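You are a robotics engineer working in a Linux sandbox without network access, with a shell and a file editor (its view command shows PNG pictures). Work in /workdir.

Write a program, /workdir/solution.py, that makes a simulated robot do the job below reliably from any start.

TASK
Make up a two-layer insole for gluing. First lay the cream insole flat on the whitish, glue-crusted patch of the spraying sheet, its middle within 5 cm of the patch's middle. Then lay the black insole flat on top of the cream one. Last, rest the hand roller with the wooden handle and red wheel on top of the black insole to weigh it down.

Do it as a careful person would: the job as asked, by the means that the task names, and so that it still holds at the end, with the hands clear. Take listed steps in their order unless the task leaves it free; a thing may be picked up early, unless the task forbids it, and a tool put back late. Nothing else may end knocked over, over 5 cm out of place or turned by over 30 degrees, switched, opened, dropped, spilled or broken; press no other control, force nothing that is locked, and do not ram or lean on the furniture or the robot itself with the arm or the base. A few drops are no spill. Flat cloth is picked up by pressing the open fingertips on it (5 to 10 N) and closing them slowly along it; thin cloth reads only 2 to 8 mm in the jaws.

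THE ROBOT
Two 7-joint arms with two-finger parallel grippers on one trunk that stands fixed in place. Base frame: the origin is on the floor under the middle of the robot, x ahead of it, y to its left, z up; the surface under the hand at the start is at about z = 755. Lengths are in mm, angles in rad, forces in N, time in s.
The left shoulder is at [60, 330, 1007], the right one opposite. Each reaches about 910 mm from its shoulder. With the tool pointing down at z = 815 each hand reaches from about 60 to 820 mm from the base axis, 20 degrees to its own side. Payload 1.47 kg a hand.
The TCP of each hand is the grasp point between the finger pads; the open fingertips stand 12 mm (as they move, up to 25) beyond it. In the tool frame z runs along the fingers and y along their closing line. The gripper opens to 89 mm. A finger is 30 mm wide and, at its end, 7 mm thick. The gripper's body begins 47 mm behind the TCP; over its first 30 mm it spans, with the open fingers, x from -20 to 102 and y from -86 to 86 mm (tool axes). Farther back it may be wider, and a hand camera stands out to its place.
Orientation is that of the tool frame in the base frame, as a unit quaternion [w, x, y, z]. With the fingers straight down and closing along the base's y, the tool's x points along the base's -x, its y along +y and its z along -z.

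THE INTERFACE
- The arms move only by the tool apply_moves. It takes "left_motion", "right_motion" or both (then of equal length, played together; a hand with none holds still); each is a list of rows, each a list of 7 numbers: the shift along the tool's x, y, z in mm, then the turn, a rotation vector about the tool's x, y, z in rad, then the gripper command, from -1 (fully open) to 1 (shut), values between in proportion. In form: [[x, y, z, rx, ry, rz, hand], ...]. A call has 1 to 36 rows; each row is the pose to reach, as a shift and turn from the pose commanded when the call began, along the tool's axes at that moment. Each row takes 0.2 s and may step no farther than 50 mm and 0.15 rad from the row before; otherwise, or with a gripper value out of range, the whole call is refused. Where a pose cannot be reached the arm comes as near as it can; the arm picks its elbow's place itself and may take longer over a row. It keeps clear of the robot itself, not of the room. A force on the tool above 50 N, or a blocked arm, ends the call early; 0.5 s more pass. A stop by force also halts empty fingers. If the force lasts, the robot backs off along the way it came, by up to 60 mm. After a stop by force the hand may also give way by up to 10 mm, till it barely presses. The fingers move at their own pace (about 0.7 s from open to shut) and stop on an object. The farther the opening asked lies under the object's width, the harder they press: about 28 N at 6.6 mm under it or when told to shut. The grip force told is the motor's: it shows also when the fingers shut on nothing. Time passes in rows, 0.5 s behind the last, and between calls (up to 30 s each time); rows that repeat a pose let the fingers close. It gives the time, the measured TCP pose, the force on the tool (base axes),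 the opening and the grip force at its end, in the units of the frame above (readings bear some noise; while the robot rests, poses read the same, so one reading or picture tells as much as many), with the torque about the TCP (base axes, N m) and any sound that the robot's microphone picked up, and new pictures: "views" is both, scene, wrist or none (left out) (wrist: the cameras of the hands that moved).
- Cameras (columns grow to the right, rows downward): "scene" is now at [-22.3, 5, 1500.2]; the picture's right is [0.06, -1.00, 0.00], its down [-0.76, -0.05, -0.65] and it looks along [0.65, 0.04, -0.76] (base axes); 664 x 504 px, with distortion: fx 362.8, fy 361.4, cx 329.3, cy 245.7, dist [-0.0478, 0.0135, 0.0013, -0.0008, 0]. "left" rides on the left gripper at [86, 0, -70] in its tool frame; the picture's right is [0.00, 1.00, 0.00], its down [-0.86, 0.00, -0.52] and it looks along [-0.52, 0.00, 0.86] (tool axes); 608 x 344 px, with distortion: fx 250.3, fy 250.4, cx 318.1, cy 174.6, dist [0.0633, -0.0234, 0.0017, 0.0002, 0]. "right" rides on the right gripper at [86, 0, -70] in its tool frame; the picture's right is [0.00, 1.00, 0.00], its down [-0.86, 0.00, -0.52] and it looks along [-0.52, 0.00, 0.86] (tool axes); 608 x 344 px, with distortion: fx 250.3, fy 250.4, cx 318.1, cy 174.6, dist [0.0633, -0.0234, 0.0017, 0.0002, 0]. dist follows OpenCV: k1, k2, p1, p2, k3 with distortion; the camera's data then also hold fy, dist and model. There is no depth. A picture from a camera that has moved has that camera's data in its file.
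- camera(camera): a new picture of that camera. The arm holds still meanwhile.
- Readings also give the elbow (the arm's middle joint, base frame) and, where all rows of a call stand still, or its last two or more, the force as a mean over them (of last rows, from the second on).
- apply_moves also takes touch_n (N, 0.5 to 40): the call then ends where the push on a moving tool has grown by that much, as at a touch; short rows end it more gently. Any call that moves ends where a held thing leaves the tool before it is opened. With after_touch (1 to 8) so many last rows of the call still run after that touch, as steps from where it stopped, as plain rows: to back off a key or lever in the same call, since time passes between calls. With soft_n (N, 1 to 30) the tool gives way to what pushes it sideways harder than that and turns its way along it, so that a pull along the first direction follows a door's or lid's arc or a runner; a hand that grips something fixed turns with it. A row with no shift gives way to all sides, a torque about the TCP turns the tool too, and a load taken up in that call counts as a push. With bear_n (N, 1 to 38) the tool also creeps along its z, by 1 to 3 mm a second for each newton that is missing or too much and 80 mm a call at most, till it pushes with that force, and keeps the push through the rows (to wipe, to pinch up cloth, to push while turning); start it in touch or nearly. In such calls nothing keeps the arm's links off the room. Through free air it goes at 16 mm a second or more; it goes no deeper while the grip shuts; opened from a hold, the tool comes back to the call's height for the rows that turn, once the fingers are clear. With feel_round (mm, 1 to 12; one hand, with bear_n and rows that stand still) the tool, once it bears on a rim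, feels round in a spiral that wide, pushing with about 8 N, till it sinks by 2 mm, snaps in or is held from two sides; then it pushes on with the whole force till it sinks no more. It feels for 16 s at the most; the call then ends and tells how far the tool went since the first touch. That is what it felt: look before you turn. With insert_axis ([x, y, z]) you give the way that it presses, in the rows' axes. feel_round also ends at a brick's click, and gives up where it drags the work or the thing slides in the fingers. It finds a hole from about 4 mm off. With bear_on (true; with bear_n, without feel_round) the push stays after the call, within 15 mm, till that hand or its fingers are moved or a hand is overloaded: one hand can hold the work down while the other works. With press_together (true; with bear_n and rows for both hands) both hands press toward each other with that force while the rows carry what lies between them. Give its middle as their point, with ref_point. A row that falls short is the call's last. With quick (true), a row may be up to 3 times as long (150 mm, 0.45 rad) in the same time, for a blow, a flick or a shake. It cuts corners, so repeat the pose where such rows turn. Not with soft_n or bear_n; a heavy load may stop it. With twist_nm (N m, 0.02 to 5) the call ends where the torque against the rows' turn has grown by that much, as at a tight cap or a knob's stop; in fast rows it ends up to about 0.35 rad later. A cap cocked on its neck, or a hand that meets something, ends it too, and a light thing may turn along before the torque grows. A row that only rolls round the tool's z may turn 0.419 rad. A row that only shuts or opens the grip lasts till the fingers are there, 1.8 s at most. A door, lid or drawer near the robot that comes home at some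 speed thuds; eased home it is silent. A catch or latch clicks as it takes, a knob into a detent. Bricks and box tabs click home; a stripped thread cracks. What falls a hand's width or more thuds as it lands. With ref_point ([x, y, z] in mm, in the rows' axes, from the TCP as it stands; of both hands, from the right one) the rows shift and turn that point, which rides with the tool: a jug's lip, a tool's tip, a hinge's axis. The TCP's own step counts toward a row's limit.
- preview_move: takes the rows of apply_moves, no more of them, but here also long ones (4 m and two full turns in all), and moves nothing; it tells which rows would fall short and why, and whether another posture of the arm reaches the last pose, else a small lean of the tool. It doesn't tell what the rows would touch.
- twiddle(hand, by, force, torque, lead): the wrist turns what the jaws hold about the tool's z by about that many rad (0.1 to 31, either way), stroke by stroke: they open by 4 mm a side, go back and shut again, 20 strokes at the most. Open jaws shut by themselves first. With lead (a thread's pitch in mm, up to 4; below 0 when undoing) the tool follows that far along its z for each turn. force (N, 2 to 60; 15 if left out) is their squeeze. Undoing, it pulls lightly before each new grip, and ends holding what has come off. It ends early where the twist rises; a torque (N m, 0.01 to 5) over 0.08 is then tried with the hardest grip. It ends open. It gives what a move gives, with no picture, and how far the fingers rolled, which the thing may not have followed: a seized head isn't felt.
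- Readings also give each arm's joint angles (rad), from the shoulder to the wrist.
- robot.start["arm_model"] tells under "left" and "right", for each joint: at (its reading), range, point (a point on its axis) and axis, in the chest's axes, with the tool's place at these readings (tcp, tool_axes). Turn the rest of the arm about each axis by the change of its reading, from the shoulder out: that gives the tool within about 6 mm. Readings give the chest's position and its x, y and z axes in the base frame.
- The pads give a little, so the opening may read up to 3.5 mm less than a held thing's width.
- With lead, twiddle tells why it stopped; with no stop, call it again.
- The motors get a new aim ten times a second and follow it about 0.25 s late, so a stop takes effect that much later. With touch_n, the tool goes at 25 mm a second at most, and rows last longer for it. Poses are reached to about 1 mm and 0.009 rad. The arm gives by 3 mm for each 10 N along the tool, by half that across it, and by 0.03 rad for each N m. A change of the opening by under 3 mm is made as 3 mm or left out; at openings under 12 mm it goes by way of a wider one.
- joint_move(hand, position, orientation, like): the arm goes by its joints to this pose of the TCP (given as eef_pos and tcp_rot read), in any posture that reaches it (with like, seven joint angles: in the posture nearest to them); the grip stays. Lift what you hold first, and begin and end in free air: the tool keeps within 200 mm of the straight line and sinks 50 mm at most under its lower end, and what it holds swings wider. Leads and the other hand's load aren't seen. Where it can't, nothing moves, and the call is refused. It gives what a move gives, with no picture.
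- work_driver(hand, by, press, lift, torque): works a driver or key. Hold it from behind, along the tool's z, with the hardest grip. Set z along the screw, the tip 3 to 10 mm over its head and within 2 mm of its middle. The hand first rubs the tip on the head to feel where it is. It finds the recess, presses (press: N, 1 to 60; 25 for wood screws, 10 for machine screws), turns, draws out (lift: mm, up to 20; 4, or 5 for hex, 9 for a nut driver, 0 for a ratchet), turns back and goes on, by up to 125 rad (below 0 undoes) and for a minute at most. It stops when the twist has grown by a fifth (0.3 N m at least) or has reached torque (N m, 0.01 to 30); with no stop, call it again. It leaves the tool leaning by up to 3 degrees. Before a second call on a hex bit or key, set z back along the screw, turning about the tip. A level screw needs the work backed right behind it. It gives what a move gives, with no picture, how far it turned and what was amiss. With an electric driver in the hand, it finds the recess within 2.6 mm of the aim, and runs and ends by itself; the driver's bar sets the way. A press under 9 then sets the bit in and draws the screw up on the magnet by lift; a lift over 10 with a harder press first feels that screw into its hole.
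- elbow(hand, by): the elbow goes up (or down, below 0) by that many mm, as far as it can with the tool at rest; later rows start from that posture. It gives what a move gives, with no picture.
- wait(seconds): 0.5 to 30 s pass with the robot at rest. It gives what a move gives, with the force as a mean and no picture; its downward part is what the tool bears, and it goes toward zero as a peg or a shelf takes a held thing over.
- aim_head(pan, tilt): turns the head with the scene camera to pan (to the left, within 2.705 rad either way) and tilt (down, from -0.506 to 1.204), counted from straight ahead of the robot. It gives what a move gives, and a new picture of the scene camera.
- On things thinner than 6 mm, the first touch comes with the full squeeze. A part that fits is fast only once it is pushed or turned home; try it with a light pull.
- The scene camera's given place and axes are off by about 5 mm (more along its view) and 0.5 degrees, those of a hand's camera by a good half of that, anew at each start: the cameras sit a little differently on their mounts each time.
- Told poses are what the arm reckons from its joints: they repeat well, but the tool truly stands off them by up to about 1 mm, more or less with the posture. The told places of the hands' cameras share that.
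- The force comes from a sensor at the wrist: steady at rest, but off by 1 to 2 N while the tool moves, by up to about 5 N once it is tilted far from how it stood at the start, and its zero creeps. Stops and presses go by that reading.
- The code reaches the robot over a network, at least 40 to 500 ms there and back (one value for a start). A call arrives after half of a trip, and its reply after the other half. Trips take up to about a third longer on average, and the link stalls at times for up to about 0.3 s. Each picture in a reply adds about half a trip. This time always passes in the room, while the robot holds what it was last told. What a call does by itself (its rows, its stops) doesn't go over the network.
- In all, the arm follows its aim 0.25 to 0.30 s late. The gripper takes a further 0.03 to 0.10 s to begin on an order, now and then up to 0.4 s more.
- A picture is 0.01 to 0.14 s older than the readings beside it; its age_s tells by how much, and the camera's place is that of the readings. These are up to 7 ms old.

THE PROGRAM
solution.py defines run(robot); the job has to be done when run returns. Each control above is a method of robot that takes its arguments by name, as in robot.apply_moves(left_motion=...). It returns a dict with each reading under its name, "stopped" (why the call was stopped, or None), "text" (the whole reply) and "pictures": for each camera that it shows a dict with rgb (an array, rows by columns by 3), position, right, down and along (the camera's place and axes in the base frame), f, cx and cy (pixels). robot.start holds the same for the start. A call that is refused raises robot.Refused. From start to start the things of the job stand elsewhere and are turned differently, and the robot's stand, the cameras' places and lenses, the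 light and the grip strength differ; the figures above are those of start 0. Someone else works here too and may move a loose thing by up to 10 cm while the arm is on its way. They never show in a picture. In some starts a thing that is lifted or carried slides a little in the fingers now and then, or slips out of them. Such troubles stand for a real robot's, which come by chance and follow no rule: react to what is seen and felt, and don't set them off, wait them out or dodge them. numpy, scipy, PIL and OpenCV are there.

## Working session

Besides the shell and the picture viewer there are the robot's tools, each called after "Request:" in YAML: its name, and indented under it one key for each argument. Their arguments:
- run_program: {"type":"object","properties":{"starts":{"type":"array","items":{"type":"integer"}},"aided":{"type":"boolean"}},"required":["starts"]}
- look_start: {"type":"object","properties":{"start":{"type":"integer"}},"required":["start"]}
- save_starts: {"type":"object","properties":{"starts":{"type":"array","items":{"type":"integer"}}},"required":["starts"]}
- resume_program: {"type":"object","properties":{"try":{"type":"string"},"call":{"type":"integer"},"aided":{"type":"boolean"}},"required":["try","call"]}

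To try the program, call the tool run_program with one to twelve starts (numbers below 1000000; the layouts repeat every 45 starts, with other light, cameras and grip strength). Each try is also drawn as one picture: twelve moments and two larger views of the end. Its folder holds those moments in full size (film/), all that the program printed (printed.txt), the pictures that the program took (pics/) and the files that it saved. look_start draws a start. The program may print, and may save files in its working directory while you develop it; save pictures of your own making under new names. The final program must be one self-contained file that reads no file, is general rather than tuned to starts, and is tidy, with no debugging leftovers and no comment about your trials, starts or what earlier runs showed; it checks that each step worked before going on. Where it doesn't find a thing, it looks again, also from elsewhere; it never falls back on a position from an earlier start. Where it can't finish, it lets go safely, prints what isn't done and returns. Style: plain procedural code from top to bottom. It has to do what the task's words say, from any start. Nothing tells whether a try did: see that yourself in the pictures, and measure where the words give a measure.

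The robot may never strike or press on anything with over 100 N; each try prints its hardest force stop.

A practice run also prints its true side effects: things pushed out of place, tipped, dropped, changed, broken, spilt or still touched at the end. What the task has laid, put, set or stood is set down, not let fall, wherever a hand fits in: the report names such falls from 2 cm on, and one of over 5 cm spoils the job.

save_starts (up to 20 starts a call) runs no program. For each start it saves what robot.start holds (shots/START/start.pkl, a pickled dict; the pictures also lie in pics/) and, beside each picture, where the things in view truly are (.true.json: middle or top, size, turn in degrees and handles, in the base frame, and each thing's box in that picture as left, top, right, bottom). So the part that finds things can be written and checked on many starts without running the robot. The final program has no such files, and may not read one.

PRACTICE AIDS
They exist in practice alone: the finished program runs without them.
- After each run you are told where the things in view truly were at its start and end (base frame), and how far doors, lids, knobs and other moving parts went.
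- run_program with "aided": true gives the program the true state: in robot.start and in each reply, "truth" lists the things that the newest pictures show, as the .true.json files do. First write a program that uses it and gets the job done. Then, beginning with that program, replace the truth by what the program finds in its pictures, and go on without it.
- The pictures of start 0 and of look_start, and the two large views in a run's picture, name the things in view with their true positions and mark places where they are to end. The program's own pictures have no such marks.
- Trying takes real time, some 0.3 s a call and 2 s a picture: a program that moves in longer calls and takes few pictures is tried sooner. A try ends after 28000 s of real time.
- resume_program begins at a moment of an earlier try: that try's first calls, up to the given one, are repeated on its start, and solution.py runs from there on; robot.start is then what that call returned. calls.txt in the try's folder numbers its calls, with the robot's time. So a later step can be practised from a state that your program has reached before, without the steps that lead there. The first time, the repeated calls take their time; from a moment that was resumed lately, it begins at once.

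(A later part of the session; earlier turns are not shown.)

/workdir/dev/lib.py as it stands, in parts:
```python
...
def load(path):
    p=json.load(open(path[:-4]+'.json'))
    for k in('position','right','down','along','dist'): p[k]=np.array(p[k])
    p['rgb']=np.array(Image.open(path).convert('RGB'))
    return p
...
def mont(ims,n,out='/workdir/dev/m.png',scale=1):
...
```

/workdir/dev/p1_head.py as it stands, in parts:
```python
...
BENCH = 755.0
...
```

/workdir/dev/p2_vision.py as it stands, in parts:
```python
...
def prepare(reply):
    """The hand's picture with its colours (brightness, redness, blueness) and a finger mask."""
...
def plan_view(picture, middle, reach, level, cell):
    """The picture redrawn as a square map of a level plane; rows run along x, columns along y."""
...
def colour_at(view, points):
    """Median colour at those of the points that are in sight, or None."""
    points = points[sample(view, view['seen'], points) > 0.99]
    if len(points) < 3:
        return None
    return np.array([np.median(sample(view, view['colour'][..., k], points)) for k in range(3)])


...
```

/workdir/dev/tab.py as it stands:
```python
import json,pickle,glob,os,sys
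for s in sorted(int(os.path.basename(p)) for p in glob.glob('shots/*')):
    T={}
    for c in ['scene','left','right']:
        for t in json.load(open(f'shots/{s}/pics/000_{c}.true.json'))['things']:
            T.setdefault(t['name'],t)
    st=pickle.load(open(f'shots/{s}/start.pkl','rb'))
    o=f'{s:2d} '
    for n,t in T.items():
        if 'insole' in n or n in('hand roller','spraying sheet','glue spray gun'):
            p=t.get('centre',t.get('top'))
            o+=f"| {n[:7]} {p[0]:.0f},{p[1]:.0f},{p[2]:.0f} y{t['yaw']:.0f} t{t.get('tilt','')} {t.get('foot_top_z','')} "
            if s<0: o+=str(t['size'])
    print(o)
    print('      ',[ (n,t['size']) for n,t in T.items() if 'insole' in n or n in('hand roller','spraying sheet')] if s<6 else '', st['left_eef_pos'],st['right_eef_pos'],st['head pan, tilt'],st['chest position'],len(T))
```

```bash
cd /workdir; python dev/tab.py | grep -v '^       ' ; cat dev/base.py dev/e2.py dev/e3.py; ls runs; ls runs/006_start0/pics; python -c "
import json;d=json.load(open('shots/0/pics/000_scene.true.json'));print(d.keys());[print(t) for t in d['things']]"
```

```text
 0 | medium  696,276,755 y-179 t1 [752.0, 758.0] | sprayin 785,85,755 y-90 t  | large b 714,439,758 y90 t0 [757.0, 760.0] | hand ro 401,247,763 y-145 t0 [750.0, 777.0] | glue sp 618,-28,771 y21 t91 [745.0, 797.0] 
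 1 | medium  696,276,755 y-179 t1 [752.0, 758.0] | sprayin 785,85,755 y-90 t  | large b 704,602,758 y56 t0 [757.0, 760.0] | hand ro 328,232,763 y-5 t0 [750.0, 777.0] | glue sp 618,-28,771 y21 t91 [745.0, 797.0] 
 2 | medium  696,276,755 y-179 t1 [752.0, 758.0] | sprayin 785,85,755 y-90 t  | large b 794,425,758 y30 t0 [757.0, 760.0] | hand ro 417,253,763 y-51 t0 [750.0, 777.0] | glue sp 618,-28,771 y21 t91 [745.0, 797.0] 
 3 | medium  696,226,755 y-179 t1 [752.0, 758.0] | sprayin 785,35,755 y-90 t  | large b 587,539,758 y19 t0 [757.0, 760.0] | hand ro 384,1,763 y-68 t0 [750.0, 777.0] | glue sp 618,-78,771 y21 t91 [745.0, 797.0] 
 4 | medium  696,226,755 y-179 t1 [752.0, 758.0] | sprayin 785,35,755 y-90 t  | large b 746,438,758 y-85 t0 [757.0, 760.0] | hand ro 301,-81,763 y31 t0 [750.0, 777.0] | glue sp 618,-78,771 y21 t91 [745.0, 797.0] 
 5 | medium  696,276,755 y-179 t1 [752.0, 758.0] | sprayin 785,85,755 y-90 t  | large b 561,496,758 y73 t0 [757.0, 760.0] | hand ro 295,175,763 y-38 t0 [750.0, 777.0] | glue sp 618,-28,771 y21 t91 [745.0, 797.0] 
 6 | medium  696,326,755 y-179 t1 [752.0, 758.0] | sprayin 785,135,755 y-90 t  | large b 807,519,758 y-152 t0 [757.0, 760.0] | hand ro 441,292,763 y-88 t0 [750.0, 777.0] | glue sp 618,23,771 y21 t91 [745.0, 797.0] 
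 7 | medium  696,326,755 y-179 t1 [752.0, 758.0] | sprayin 785,135,755 y-90 t  | large b 631,524,758 y-34 t0 [757.0, 760.0] | hand ro 409,150,763 y109 t0 [750.0, 777.0] | glue sp 618,22,771 y21 t91 [745.0, 797.0] 
 8 | medium  746,326,755 y-179 t1 [752.0, 758.0] | sprayin 835,135,755 y-90 t  | large b 834,527,758 y79 t0 [757.0, 760.0] | hand ro 410,323,763 y-116 t0 [750.0, 777.0] | glue sp 668,22,771 y21 t91 [745.0, 797.0] 
 9 | medium  746,226,755 y-179 t1 [752.0, 758.0] | sprayin 835,35,755 y-90 t  | large b 831,375,758 y-140 t0 [757.0, 760.0] | hand ro 397,34,763 y-121 t0 [750.0, 777.0] | glue sp 668,-78,771 y21 t91 [745.0, 797.0] 
10 | medium  696,226,755 y-179 t1 [752.0, 758.0] | sprayin 785,35,755 y-90 t  | large b 737,554,758 y49 t0 [757.0, 760.0] | hand ro 407,77,763 y-122 t0 [750.0, 777.0] | glue sp 618,-77,771 y21 t91 [745.0, 797.0] 
11 | medium  696,276,755 y-179 t1 [752.0, 758.0] | sprayin 785,85,755 y-90 t  | large b 770,445,758 y-150 t0 [757.0, 760.0] | hand ro 414,232,763 y88 t0 [750.0, 777.0] | glue sp 618,-28,771 y21 t91 [745.0, 797.0] 
12 | medium  696,276,755 y-179 t1 [752.0, 758.0] | sprayin 785,85,755 y-90 t  | large b 857,567,758 y-74 t0 [757.0, 760.0] | hand ro 429,255,763 y127 t0 [750.0, 777.0] | glue sp 618,-27,771 y21 t91 [745.0, 797.0] 
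13 | medium  746,226,755 y-179 t1 [752.0, 758.0] | sprayin 835,35,755 y-90 t  | large b 749,512,758 y78 t0 [757.0, 760.0] | hand ro 410,-6,763 y49 t0 [750.0, 777.0] | glue sp 668,-78,771 y21 t91 [745.0, 797.0] 
14 | medium  696,276,755 y-179 t1 [752.0, 758.0] | sprayin 785,85,755 y-90 t  | large b 791,470,758 y9 t0 [757.0, 760.0] | hand ro 275,120,763 y-108 t0 [750.0, 777.0] | glue sp 618,-28,771 y21 t91 [745.0, 797.0] 
15 | medium  696,276,755 y-179 t1 [752.0, 758.0] | sprayin 785,85,755 y-90 t  | large b 636,515,758 y4 t0 [757.0, 760.0] | hand ro 353,185,763 y167 t0 [750.0, 777.0] | glue sp 618,-27,771 y21 t91 [745.0, 797.0] 
16 | medium  696,276,755 y-179 t1 [752.0, 758.0] | sprayin 785,85,755 y-90 t  | large b 831,453,758 y-71 t0 [757.0, 760.0] | hand ro 368,160,763 y26 t0 [750.0, 777.0] | glue sp 618,-27,771 y21 t91 [745.0, 797.0] 
17 | medium  746,226,755 y-179 t1 [752.0, 758.0] | sprayin 835,35,755 y-90 t  | large b 710,574,758 y93 t0 [757.0, 760.0] | hand ro 449,-37,763 y107 t0 [750.0, 777.0] | glue sp 668,-78,771 y21 t91 [745.0, 797.0] 
18 | medium  696,226,755 y-179 t1 [752.0, 758.0] | sprayin 785,35,755 y-90 t  | large b 780,497,758 y-92 t0 [757.0, 760.0] | hand ro 377,63,763 y179 t0 [750.0, 777.0] | glue sp 618,-77,771 y21 t91 [745.0, 797.0] 
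19 | medium  696,226,755 y-179 t1 [752.0, 758.0] | sprayin 785,35,755 y-90 t  | large b 728,613,758 y152 t0 [757.0, 760.0] | hand ro 401,194,763 y110 t0 [750.0, 777.0] | glue sp 618,-77,771 y21 t91 [745.0, 797.0] 
20 | medium  696,326,755 y-179 t1 [752.0, 758.0] | sprayin 785,135,755 y-90 t  | large b 640,526,758 y-64 t0 [757.0, 760.0] | hand ro 271,228,763 y83 t0 [750.0, 777.0] | glue sp 618,22,771 y21 t91 [745.0, 797.0] 
21 | medium  696,326,755 y-179 t1 [752.0, 758.0] | sprayin 785,135,755 y-90 t  | large b 740,557,758 y-29 t0 [757.0, 760.0] | hand ro 317,93,763 y43 t0 [750.0, 777.0] | glue sp 618,22,771 y21 t91 [745.0, 797.0] 
22 | medium  696,276,755 y-179 t1 [752.0, 758.0] | sprayin 785,85,755 y-90 t  | large b 646,555,758 y144 t0 [757.0, 760.0] | hand ro 345,245,763 y127 t0 [750.0, 777.0] | glue sp 618,-28,771 y21 t91 [745.0, 797.0] 
23 | medium  645,281,754 y178 t0 [753.0, 756.0] | sprayin 785,85,755 y-90 t  | large b 752,561,758 y-163 t0 [757.0, 760.0] | hand ro 350,71,763 y12 t0 [750.0, 777.0] | glue sp 618,-28,771 y21 t91 [745.0, 797.0] 
24 | medium  696,276,755 y-179 t1 [752.0, 758.0] | sprayin 785,85,755 y-90 t  | large b 768,537,758 y125 t0 [757.0, 760.0] | hand ro 377,217,763 y148 t0 [750.0, 777.0] | glue sp 618,-28,771 y21 t91 [745.0, 797.0] 
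25 | medium  696,326,755 y-179 t1 [752.0, 758.0] | sprayin 785,135,755 y-90 t  | large b 648,670,758 y-56 t0 [757.0, 760.0] | hand ro 279,97,763 y-38 t0 [750.0, 777.0] | glue sp 618,23,771 y21 t91 [745.0, 797.0] 
26 | medium  746,276,755 y-179 t1 [752.0, 758.0] | sprayin 835,85,755 y-90 t  | large b 866,654,758 y148 t0 [757.0, 760.0] | hand ro 305,228,763 y-81 t0 [750.0, 777.0] | glue sp 668,-28,771 y21 t91 [745.0, 797.0] 
27 | medium  696,276,755 y-179 t1 [752.0, 758.0] | sprayin 785,85,755 y-90 t  | large b 680,447,758 y-177 t0 [757.0, 760.0] | hand ro 328,248,763 y-171 t0 [750.0, 777.0] | glue sp 618,-28,771 y21 t91 [745.0, 797.0] 
28 | medium  696,276,755 y-179 t1 [752.0, 758.0] | sprayin 785,85,755 y-90 t  | large b 784,438,758 y47 t0 [757.0, 760.0] | hand ro 333,-14,763 y83 t0 [750.0, 777.0] | glue sp 618,-28,771 y21 t91 [745.0, 797.0] 
29 | medium  746,276,755 y-179 t1 [752.0, 758.0] | sprayin 835,85,755 y-90 t  | large b 720,601,758 y125 t0 [757.0, 760.0] | hand ro 440,224,763 y-47 t0 [750.0, 777.0] | glue sp 668,-27,771 y21 t91 [745.0, 797.0] 
30 | medium  746,326,755 y-179 t1 [752.0, 758.0] | sprayin 835,135,755 y-90 t  | large b 708,496,758 y-16 t0 [757.0, 760.0] | hand ro 472,281,763 y-128 t0 [750.0, 777.0] | glue sp 668,23,771 y21 t91 [745.0, 797.0] 
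31 | medium  746,276,755 y-179 t1 [752.0, 758.0] | sprayin 835,85,755 y-90 t  | large b 844,504,758 y-111 t0 [757.0, 760.0] | hand ro 474,236,763 y-78 t0 [750.0, 777.0] | glue sp 668,-27,771 y21 t91 [745.0, 797.0] 
32 | medium  696,226,755 y-179 t1 [752.0, 758.0] | sprayin 785,35,755 y-90 t  | large b 783,504,758 y12 t0 [757.0, 760.0] | hand ro 380,98,763 y-138 t0 [750.0, 777.0] | glue sp 618,-78,771 y21 t91 [745.0, 797.0] 
33 | medium  746,276,755 y-179 t1 [752.0, 758.0] | sprayin 835,85,755 y-90 t  | large b 874,439,758 y-169 t0 [757.0, 760.0] | hand ro 465,272,763 y135 t0 [750.0, 777.0] | glue sp 668,-28,771 y21 t91 [745.0, 797.0] 
34 | medium  696,276,755 y-179 t1 [752.0, 758.0] | sprayin 785,85,755 y-90 t  | large b 680,624,758 y-141 t0 [757.0, 760.0] | hand ro 336,95,763 y153 t0 [750.0, 777.0] | glue sp 618,-28,771 y21 t91 [745.0, 797.0] 
import numpy as np, cv2
from scipy.spatial.transform import Rotation as Rot
S={}
def note(r,tag=''):
    S.update(r)
    p=r['left_eef_pos']
    print(f"[{tag}] t={r['t']} pos={p} F={r['left_ft_force']} T={r['left_ft_torque']} gap={r['left_finger_gap']} grip={r['left_grip_force']} stop={r['stopped']}")
    return r
def pose(h):
    w,x,y,z=S[h+'_tcp_rot']
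    return np.array(S[h+'_eef_pos'],float),Rot.from_quat([x,y,z,w]).as_matrix()
def tool(head,tilt):
    c,s=np.cos(head),np.sin(head)
    f=np.array([c,s,0]);up=np.array([0,0,1.])
    z=f*np.sin(tilt)-up*np.cos(tilt); x=f*np.cos(tilt)+up*np.sin(tilt)
    return np.stack([x,np.cross(z,x),z],1)
G={'left':-1,'right':-1}
def cmd(gap): return float(np.clip(1-2*gap/89,-1,1))
def go(robot,h,p,R=None,gap=None,step=40,hold=0,tag='',**kw):
    p0,R0=pose(h)
    if R is None: R=R0
    if gap is not None: G[h]=cmd(gap)
    d=R0.T@(np.array(p,float)-p0); rv=Rot.from_matrix(R0.T@R).as_rotvec()
    n=max(1,int(np.ceil(max(np.linalg.norm(d)/step,np.linalg.norm(rv)/0.14))))
    rows=[[*map(float,d*k/n),*map(float,rv*k/n),G[h]] for k in list(range(1,n+1))+[n]*hold]
    return note(robot.apply_moves(**{h+'_motion':rows},**kw),tag)
def grip(robot,h,gaps,tag='',**kw):
    rows=[[0,0,0,0,0,0,cmd(g)] for g in gaps]; G[h]=rows[-1][-1]
    return note(robot.apply_moves(**{h+'_motion':rows},**kw),tag)
def quat(R):
    x,y,z,w=Rot.from_matrix(R).as_quat(); return [float(w),float(x),float(y),float(z)]
def truth(name):
    for t in S.get('truth',[]):
        if t['name'].startswith(name): return t
def show(*names):
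    for n in names:
        t=truth(n)
        if t: print('   TRUE',n,t['centre'],'yaw',t['yaw'],'tilt',t['tilt'],t['foot_top_z'])
def run(robot):
    note(robot.start,'start')
    go(robot,'right',[330,-330,1050])
    r=note(robot.joint_move(hand='left',position=[700,330,1050],orientation=quat(tool(0,0.54)),like=[0,0.3,0,1.7,0,0.9,0]),'jm'); print(r['left_joint angles'])
    note(robot.camera(camera='left')|{k:v for k,v in S.items() if k not in('truth',)},'cam'); show('medium','large')
    b=truth('large'); c=np.array(b['centre'][:2]); sh=np.array([60,330.]); u=(c-sh)/np.linalg.norm(c-sh); h=np.arctan2(u[1],u[0])
    a=np.radians(b['yaw']); e=np.array([np.cos(a),np.sin(a)])
    q=min([c+e*s for s in (-60,0,60)],key=lambda q:np.linalg.norm(q-sh))-u*10
    print('press at',q,np.linalg.norm(q-sh))
    th=np.radians(45)
    go(robot,'left',[*(q-u*60),900],tool(h,th),gap=25,views='wrist'); show('large')
    r=go(robot,'left',[*q,805],tool(h,th),gap=25); print(r['left_joint angles'])
    r=go(robot,'left',[*q,770],step=2,touch_n=2,tag='touch',views='wrist'); show('large'); print(r['left_joint angles'])
    grip(robot,'left',[25]*4,bear_n=6,tag='bear')
    p,R=pose('left')
    go(robot,'left',p-[*(u*130),0],step=8,bear_n=6,tag='drag',views='wrist'); show('large')
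    p,R=pose('left')
    go(robot,'left',p+[0,0,150],gap=89,views='wrist'); show('large')
    r=go(robot,'left',[450,150,1000],tool(-0.4,0.3),views='wrist'); show('hand roller'); print(r['left_joint angles'])
    b=truth('hand roller'); c=np.array(b['centre'][:2]); a=np.radians(b['yaw'])
    u=(c-sh); hr=np.arctan2(u[1],u[0])
    h=a if np.cos(a-hr)>0 else a+np.pi
    th=np.radians(35)
    r=go(robot,'left',[*c,880],tool(h,th),views='wrist'); print(r['left_joint angles'])
    r=go(robot,'left',[*c,800],tool(h,th),gap=55,views='wrist')
    r=go(robot,'left',[*c,760],step=2,touch_n=2,tag='touch',views='wrist')
    p,R=pose('left')
    go(robot,'left',p+[0,0,4])
    grip(robot,'left',[45,35,25,15,0,0],views='wrist'); show('hand roller')
    p,R=pose('left')
    go(robot,'left',p+[0,0,20],step=5,views='wrist'); show('hand roller'); note(robot.wait(seconds=1),'w')
    go(robot,'left',[550,220,p[2]+20],tool(-0.3,th),step=20,views='wrist'); show('hand roller')
    go(robot,'left',[550,220,p[2]-10],tool(-0.3,th),step=2,touch_n=2,views='wrist'); show('hand roller')
    grip(robot,'left',[30,45,55,55],views='wrist'); show('hand roller')
    go(robot,'left',[550,220,900],views='wrist'); show('hand roller')
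def run(robot):
    note(robot.start,'start')
    go(robot,'right',[330,-330,1050])
    r=note(robot.joint_move(hand='left',position=[700,330,1050],orientation=quat(tool(0,0.54)),like=[0,0.3,0,1.7,0,0.9,0]),'jm')
    sh=np.array([60,330.])
    go(robot,'left',[700,330,1050],views='wrist'); show('large')
    for depth,gap,tilt in ((0.7,25,45),(2,25,45),(4,0,45),(2,0,35)):
        b=truth('large'); c=np.array(b['centre'][:2]); u=(c-sh)/np.linalg.norm(c-sh); h=np.arctan2(u[1],u[0])
        q=c+u*5; th=np.radians(tilt)
        go(robot,'left',[*q,805],tool(h,th),gap=gap,hold=3,tag='above')
        go(robot,'left',[*q,770],step=2,touch_n=2,tag='touch')
        p,R=pose('left')
        go(robot,'left',p-[0,0,depth],hold=2,tag='press',views='wrist'); show('large')
        rows=[[*map(float,R.T@np.array([*(-u*k*5),0])),0,0,0,G['left']] for k in range(1,7)]
        note(robot.apply_moves(left_motion=rows,views='wrist'),'drag'); show('large')
        p,R=pose('left'); go(robot,'left',p+[0,0,30])
    r=go(robot,'left',[450,150,1000],tool(-0.4,0.3),gap=89,views='wrist'); show('hand roller')
    b=truth('hand roller'); c=np.array(b['centre'][:2]); a=np.radians(b['yaw'])
    u=(c-sh); hr=np.arctan2(u[1],u[0])
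    h=a if np.cos(a-hr)>0 else a+np.pi
    th=np.radians(35)
    for z in (900,880,860,840,820,800):
        r=go(robot,'left',[*c,z],tool(h,th),views='wrist'); show('hand roller')
003_start4
004_start12
004_start26
005_start12
006_start0
006_start113
006_start23
006_start26
006_start3
006_start46
006_start58
006_start62
006_start68
006_start75
006_start8
006_start9
000_left.json
000_left.png
000_right.json
000_right.png
000_scene.json
000_scene.png
005_left.json
005_left.png
008_left.json
008_left.png
011_left.json
011_left.png
dict_keys(['time_s', 'things'])
{'name': 'medium foam insole', 'centre': [696.0, 276.0, 755.0], 'size': [250.0, 92.0, 3.0], 'yaw': -179.0, 'tilt': 1, 'foot_top_z': [752.0, 758.0], 'box': [231, 193, 270, 256]}
{'name': 'spraying sheet', 'top': [785.0, 85.0, 755.0], 'size': [200.0, 310.0], 'yaw': -90.0}
{'name': 'large black foam insole', 'centre': [714.0, 439.0, 758.0], 'size': [270.0, 99.0, 3.0], 'yaw': 90.0, 'tilt': 0, 'foot_top_z': [757.0, 760.0], 'box': [153, 202, 243, 227]}
{'name': 'hand roller', 'centre': [401.0, 247.0, 763.0], 'size': [155.0, 61.0, 27.0], 'yaw': -145.0, 'tilt': 0, 'foot_top_z': [750.0, 777.0], 'box': [223, 284, 262, 340]}
{'name': 'glue spray gun', 'centre': [618.0, -28.0, 771.0], 'size': [159.0, 38.0, 204.0], 'yaw': 21.0, 'tilt': 91, 'foot_top_z': [745.0, 797.0], 'box': [322, 222, 402, 270]}
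{'name': 'glue flow knob', 'centre': [527.0, -11.0, 765.0], 'handles': [[524.0, -12.0, 764.0]], 'moves': 'turns', 'axis': [-0.93, -0.36, -0.07], 'pivot': [537.0, -7.0, 765.0], 'now': 360.0, 'shut_open': [0.0, 360.0], 'box': [346, 265, 353, 276]}
{'name': 'spray width knob', 'centre': [527.0, 12.0, 765.0], 'handles': [[526.0, 11.0, 765.0]], 'moves': 'turns', 'axis': [-0.93, -0.36, -0.07], 'pivot': [529.0, 12.0, 765.0], 'now': 180.0, 'shut_open': [0.0, 180.0], 'box': [336, 267, 344, 275]}
{'name': 'spray gun trigger', 'centre': [624.0, -26.0, 771.0], 'handles': [[627.0, -31.0, 771.0]], 'moves': 'turns', 'axis': [0.07, 0.01, -1.0], 'pivot': [603.0, 27.0, 770.0], 'now': -0.0, 'shut_open': [0.0, 16.0], 'box': [334, 235, 368, 248]}
{'name': 'roller wheel', 'centre': [337.0, 203.0, 769.0], 'moves': 'turns', 'axis': [0.57, -0.82, 0.0], 'pivot': [337.0, 203.0, 769.0], 'now': -0.0, 'shut_open': [0.0, 360.0], 'box': [238, 322, 264, 346]}
{'name': 'crumpled film scrap', 'centre': [718.0, -159.0, 755.0], 'corners': [[732.0, -161.0, 757.0], [708.0, -152.0, 753.0], [704.0, -157.0, 757.0], [728.0, -166.0, 754.0]], 'top_z': 763.0, 'box': [399, 218, 403, 227]}
{'name': 'rubber band', 'centre': [784.0, -78.0, 756.0], 'size': [28.0, 40.0, 2.0], 'yaw': -75.0, 'tilt': 0, 'foot_top_z': [755.0, 757.0]}
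{'name': 'rubber band', 'centre': [827.0, -81.0, 756.0], 'size': [36.0, 46.0, 2.0], 'yaw': -75.0, 'tilt': 0, 'foot_top_z': [755.0, 757.0]}
{'name': 'yellow glue hose', 'centre': [769.0, -356.0, 901.0], 'corners': [[1016.0, -390.0, 1052.0], [661.0, -14.0, 774.0], [609.0, -208.0, 860.0], [817.0, -530.0, 873.0]], 'top_z': 1077.0, 'box': [351, 70, 539, 232]}
```

View /workdir/start0/pics/000_scene.png

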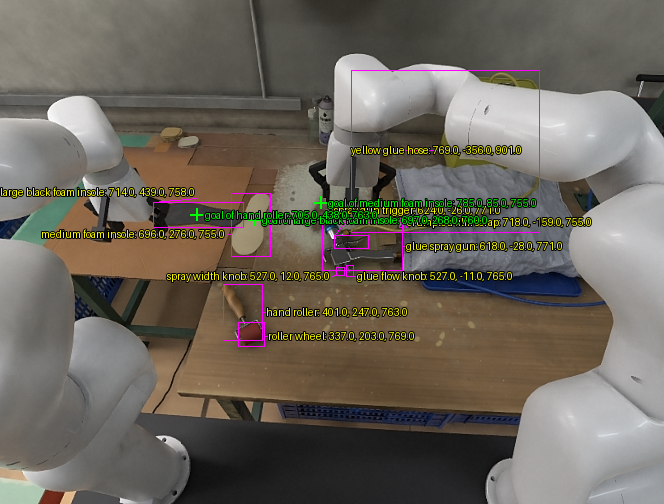

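```bash
cd /workdir/dev; cat > t1.py <<'E'
from lib import *
import glob
ims=[]
for s in (0,3,8,9,23,26,46,58,62,68,75,113):
    f=sorted(glob.glob(f'../runs/006_start{s}/pics/*left.png'))[1]
    ims.append(f)
mont(ims,3,scale=0.9)
E
python t1.py
```

```text
(no output)
```

View /workdir/dev/m.png

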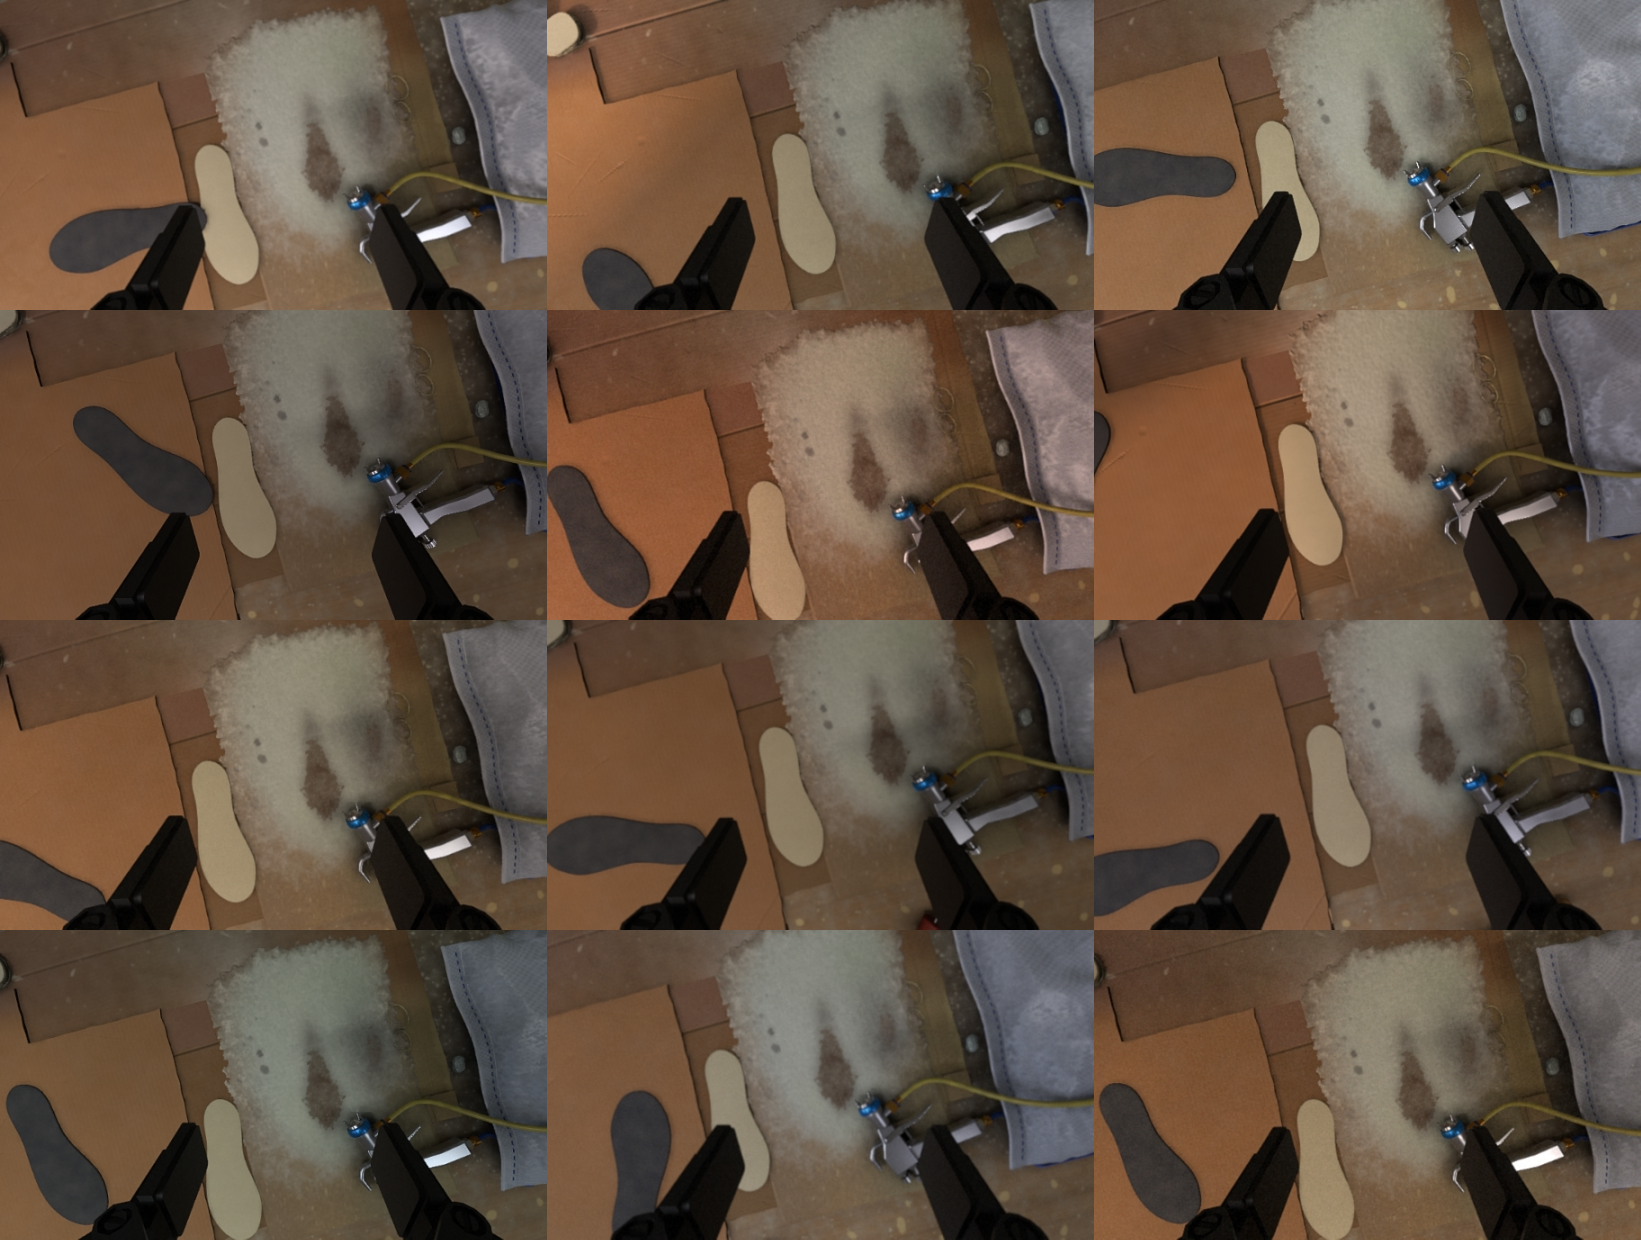

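```bash
cd /workdir/dev; cat > h.py <<'E'
import glob,json,os,re
from lib import load,mont,start
import lib
exec(open('/workdir/dev/p1_head.py').read()+open('/workdir/dev/p2_vision.py').read())
def pic_from(path,gap=89):
    p=load(path)
    R=np.stack([None]*0 or [np.zeros(3)]*3,1)
    # tool axes from camera axes
    C=np.stack([p['right'],p['down'],p['along']],1)
    M=np.array([[0,-0.857,-0.515],[1,0,0],[0,-0.515,0.857]])
    R=Rotation.from_matrix(C@M.T); tcp=p['position']-R.as_matrix()@(86,0,-70)
    x,y,z,w=R.as_quat()
    return prepare({'pictures':{'left':p},'left_tcp_rot':[w,x,y,z],'left_eef_pos':tcp,'left_finger_gap':gap})
NAMES={'cream':'medium foam insole','black':'large black foam insole','roller':'hand roller','patch':'spraying sheet'}
def truth(s):
    s%=45; T={}
    for c in ['scene','left','right']:
        for t in json.load(open(f'/workdir/shots/{s}/pics/000_{c}.true.json'))['things']: T.setdefault(t['name'],t)
    return {n:np.r_[T[m].get('centre',T[m].get('top'))[:2],np.radians(T[m]['yaw'])] for n,m in NAMES.items()}
E
cat > t1.py <<'E'
from h import *
ims=[]
for s in (0,9,23,26,68,113):
    f=sorted(glob.glob(f'../runs/006_start{s}/pics/*left.png'))[1]
    p=pic_from(f); T=truth(s)
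    v=plan_view(p,T['patch'][:2],400,BENCH,3)
    c=v['colour']; seen=v['seen']
    for k,(a,b) in enumerate(((3,5.5),(-0.1,0.6),(-0.6,0.3))):
        im=np.uint8(np.clip((c[...,k]-a)/(b-a),0,1)*255*seen)
        im=cv2.applyColorMap(im,cv2.COLORMAP_TURBO)[...,::-1].copy()
        cv2.rectangle(im,(133-33,133-52),(133+33,133+52),(255,255,255),1)
        ims.append(im[::-1,::-1])
    def at(pt): return np.round(colour_at(v,np.array(pt)+np.mgrid[-6:7:3,-6:7:3].reshape(2,-1).T),2)
    P=T['patch'][:2]
    print(s,'crust',at(P+(120,0)),at(P+(0,80)),'sack',at(P+(0,-330)),'cream',at(T['cream'][:2]+(60,0)),'bench',at(P+(-230,60)),'card',at(P+(100,330)))
mont(ims,6)
E
python t1.py
```

```text
0 crust [ 4.99  0.03 -0.1 ] [ 5.04  0.03 -0.08] sack [4.92 0.03 0.03] cream [ 5.04  0.1  -0.2 ] bench [ 4.69  0.2  -0.26] card [ 4.55  0.35 -0.38]
9 crust [ 4.8   0.03 -0.11] [ 4.78  0.04 -0.09] sack [4.5  0.03 0.05] cream [ 4.76  0.12 -0.21] bench [ 4.3   0.21 -0.26] card [ 4.32  0.36 -0.38]
23 crust [ 4.93  0.15 -0.19] [ 4.97  0.16 -0.15] sack [ 4.92  0.14 -0.03] cream [ 4.95  0.23 -0.28] bench [ 4.54  0.33 -0.34] card [ 4.51  0.47 -0.45]
26 crust [ 4.98  0.11 -0.17] [ 4.99  0.12 -0.15] sack [4.65 0.04 0.07] cream [ 4.98  0.19 -0.27] bench [ 4.42  0.27 -0.31] card [ 4.51  0.45 -0.46]
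68 crust [ 4.85 -0.04 -0.11] [ 4.87 -0.03 -0.08] sack [ 4.48 -0.06  0.06] cream [ 4.88  0.04 -0.2 ] bench [ 4.49  0.14 -0.26] card [ 4.42  0.28 -0.37]
113 crust [ 4.9   0.06 -0.17] [ 4.9   0.07 -0.15] sack [ 4.6   0.06 -0.01] cream [ 4.9   0.14 -0.26] bench [ 4.55  0.24 -0.32] card [ 4.42  0.38 -0.44]
```

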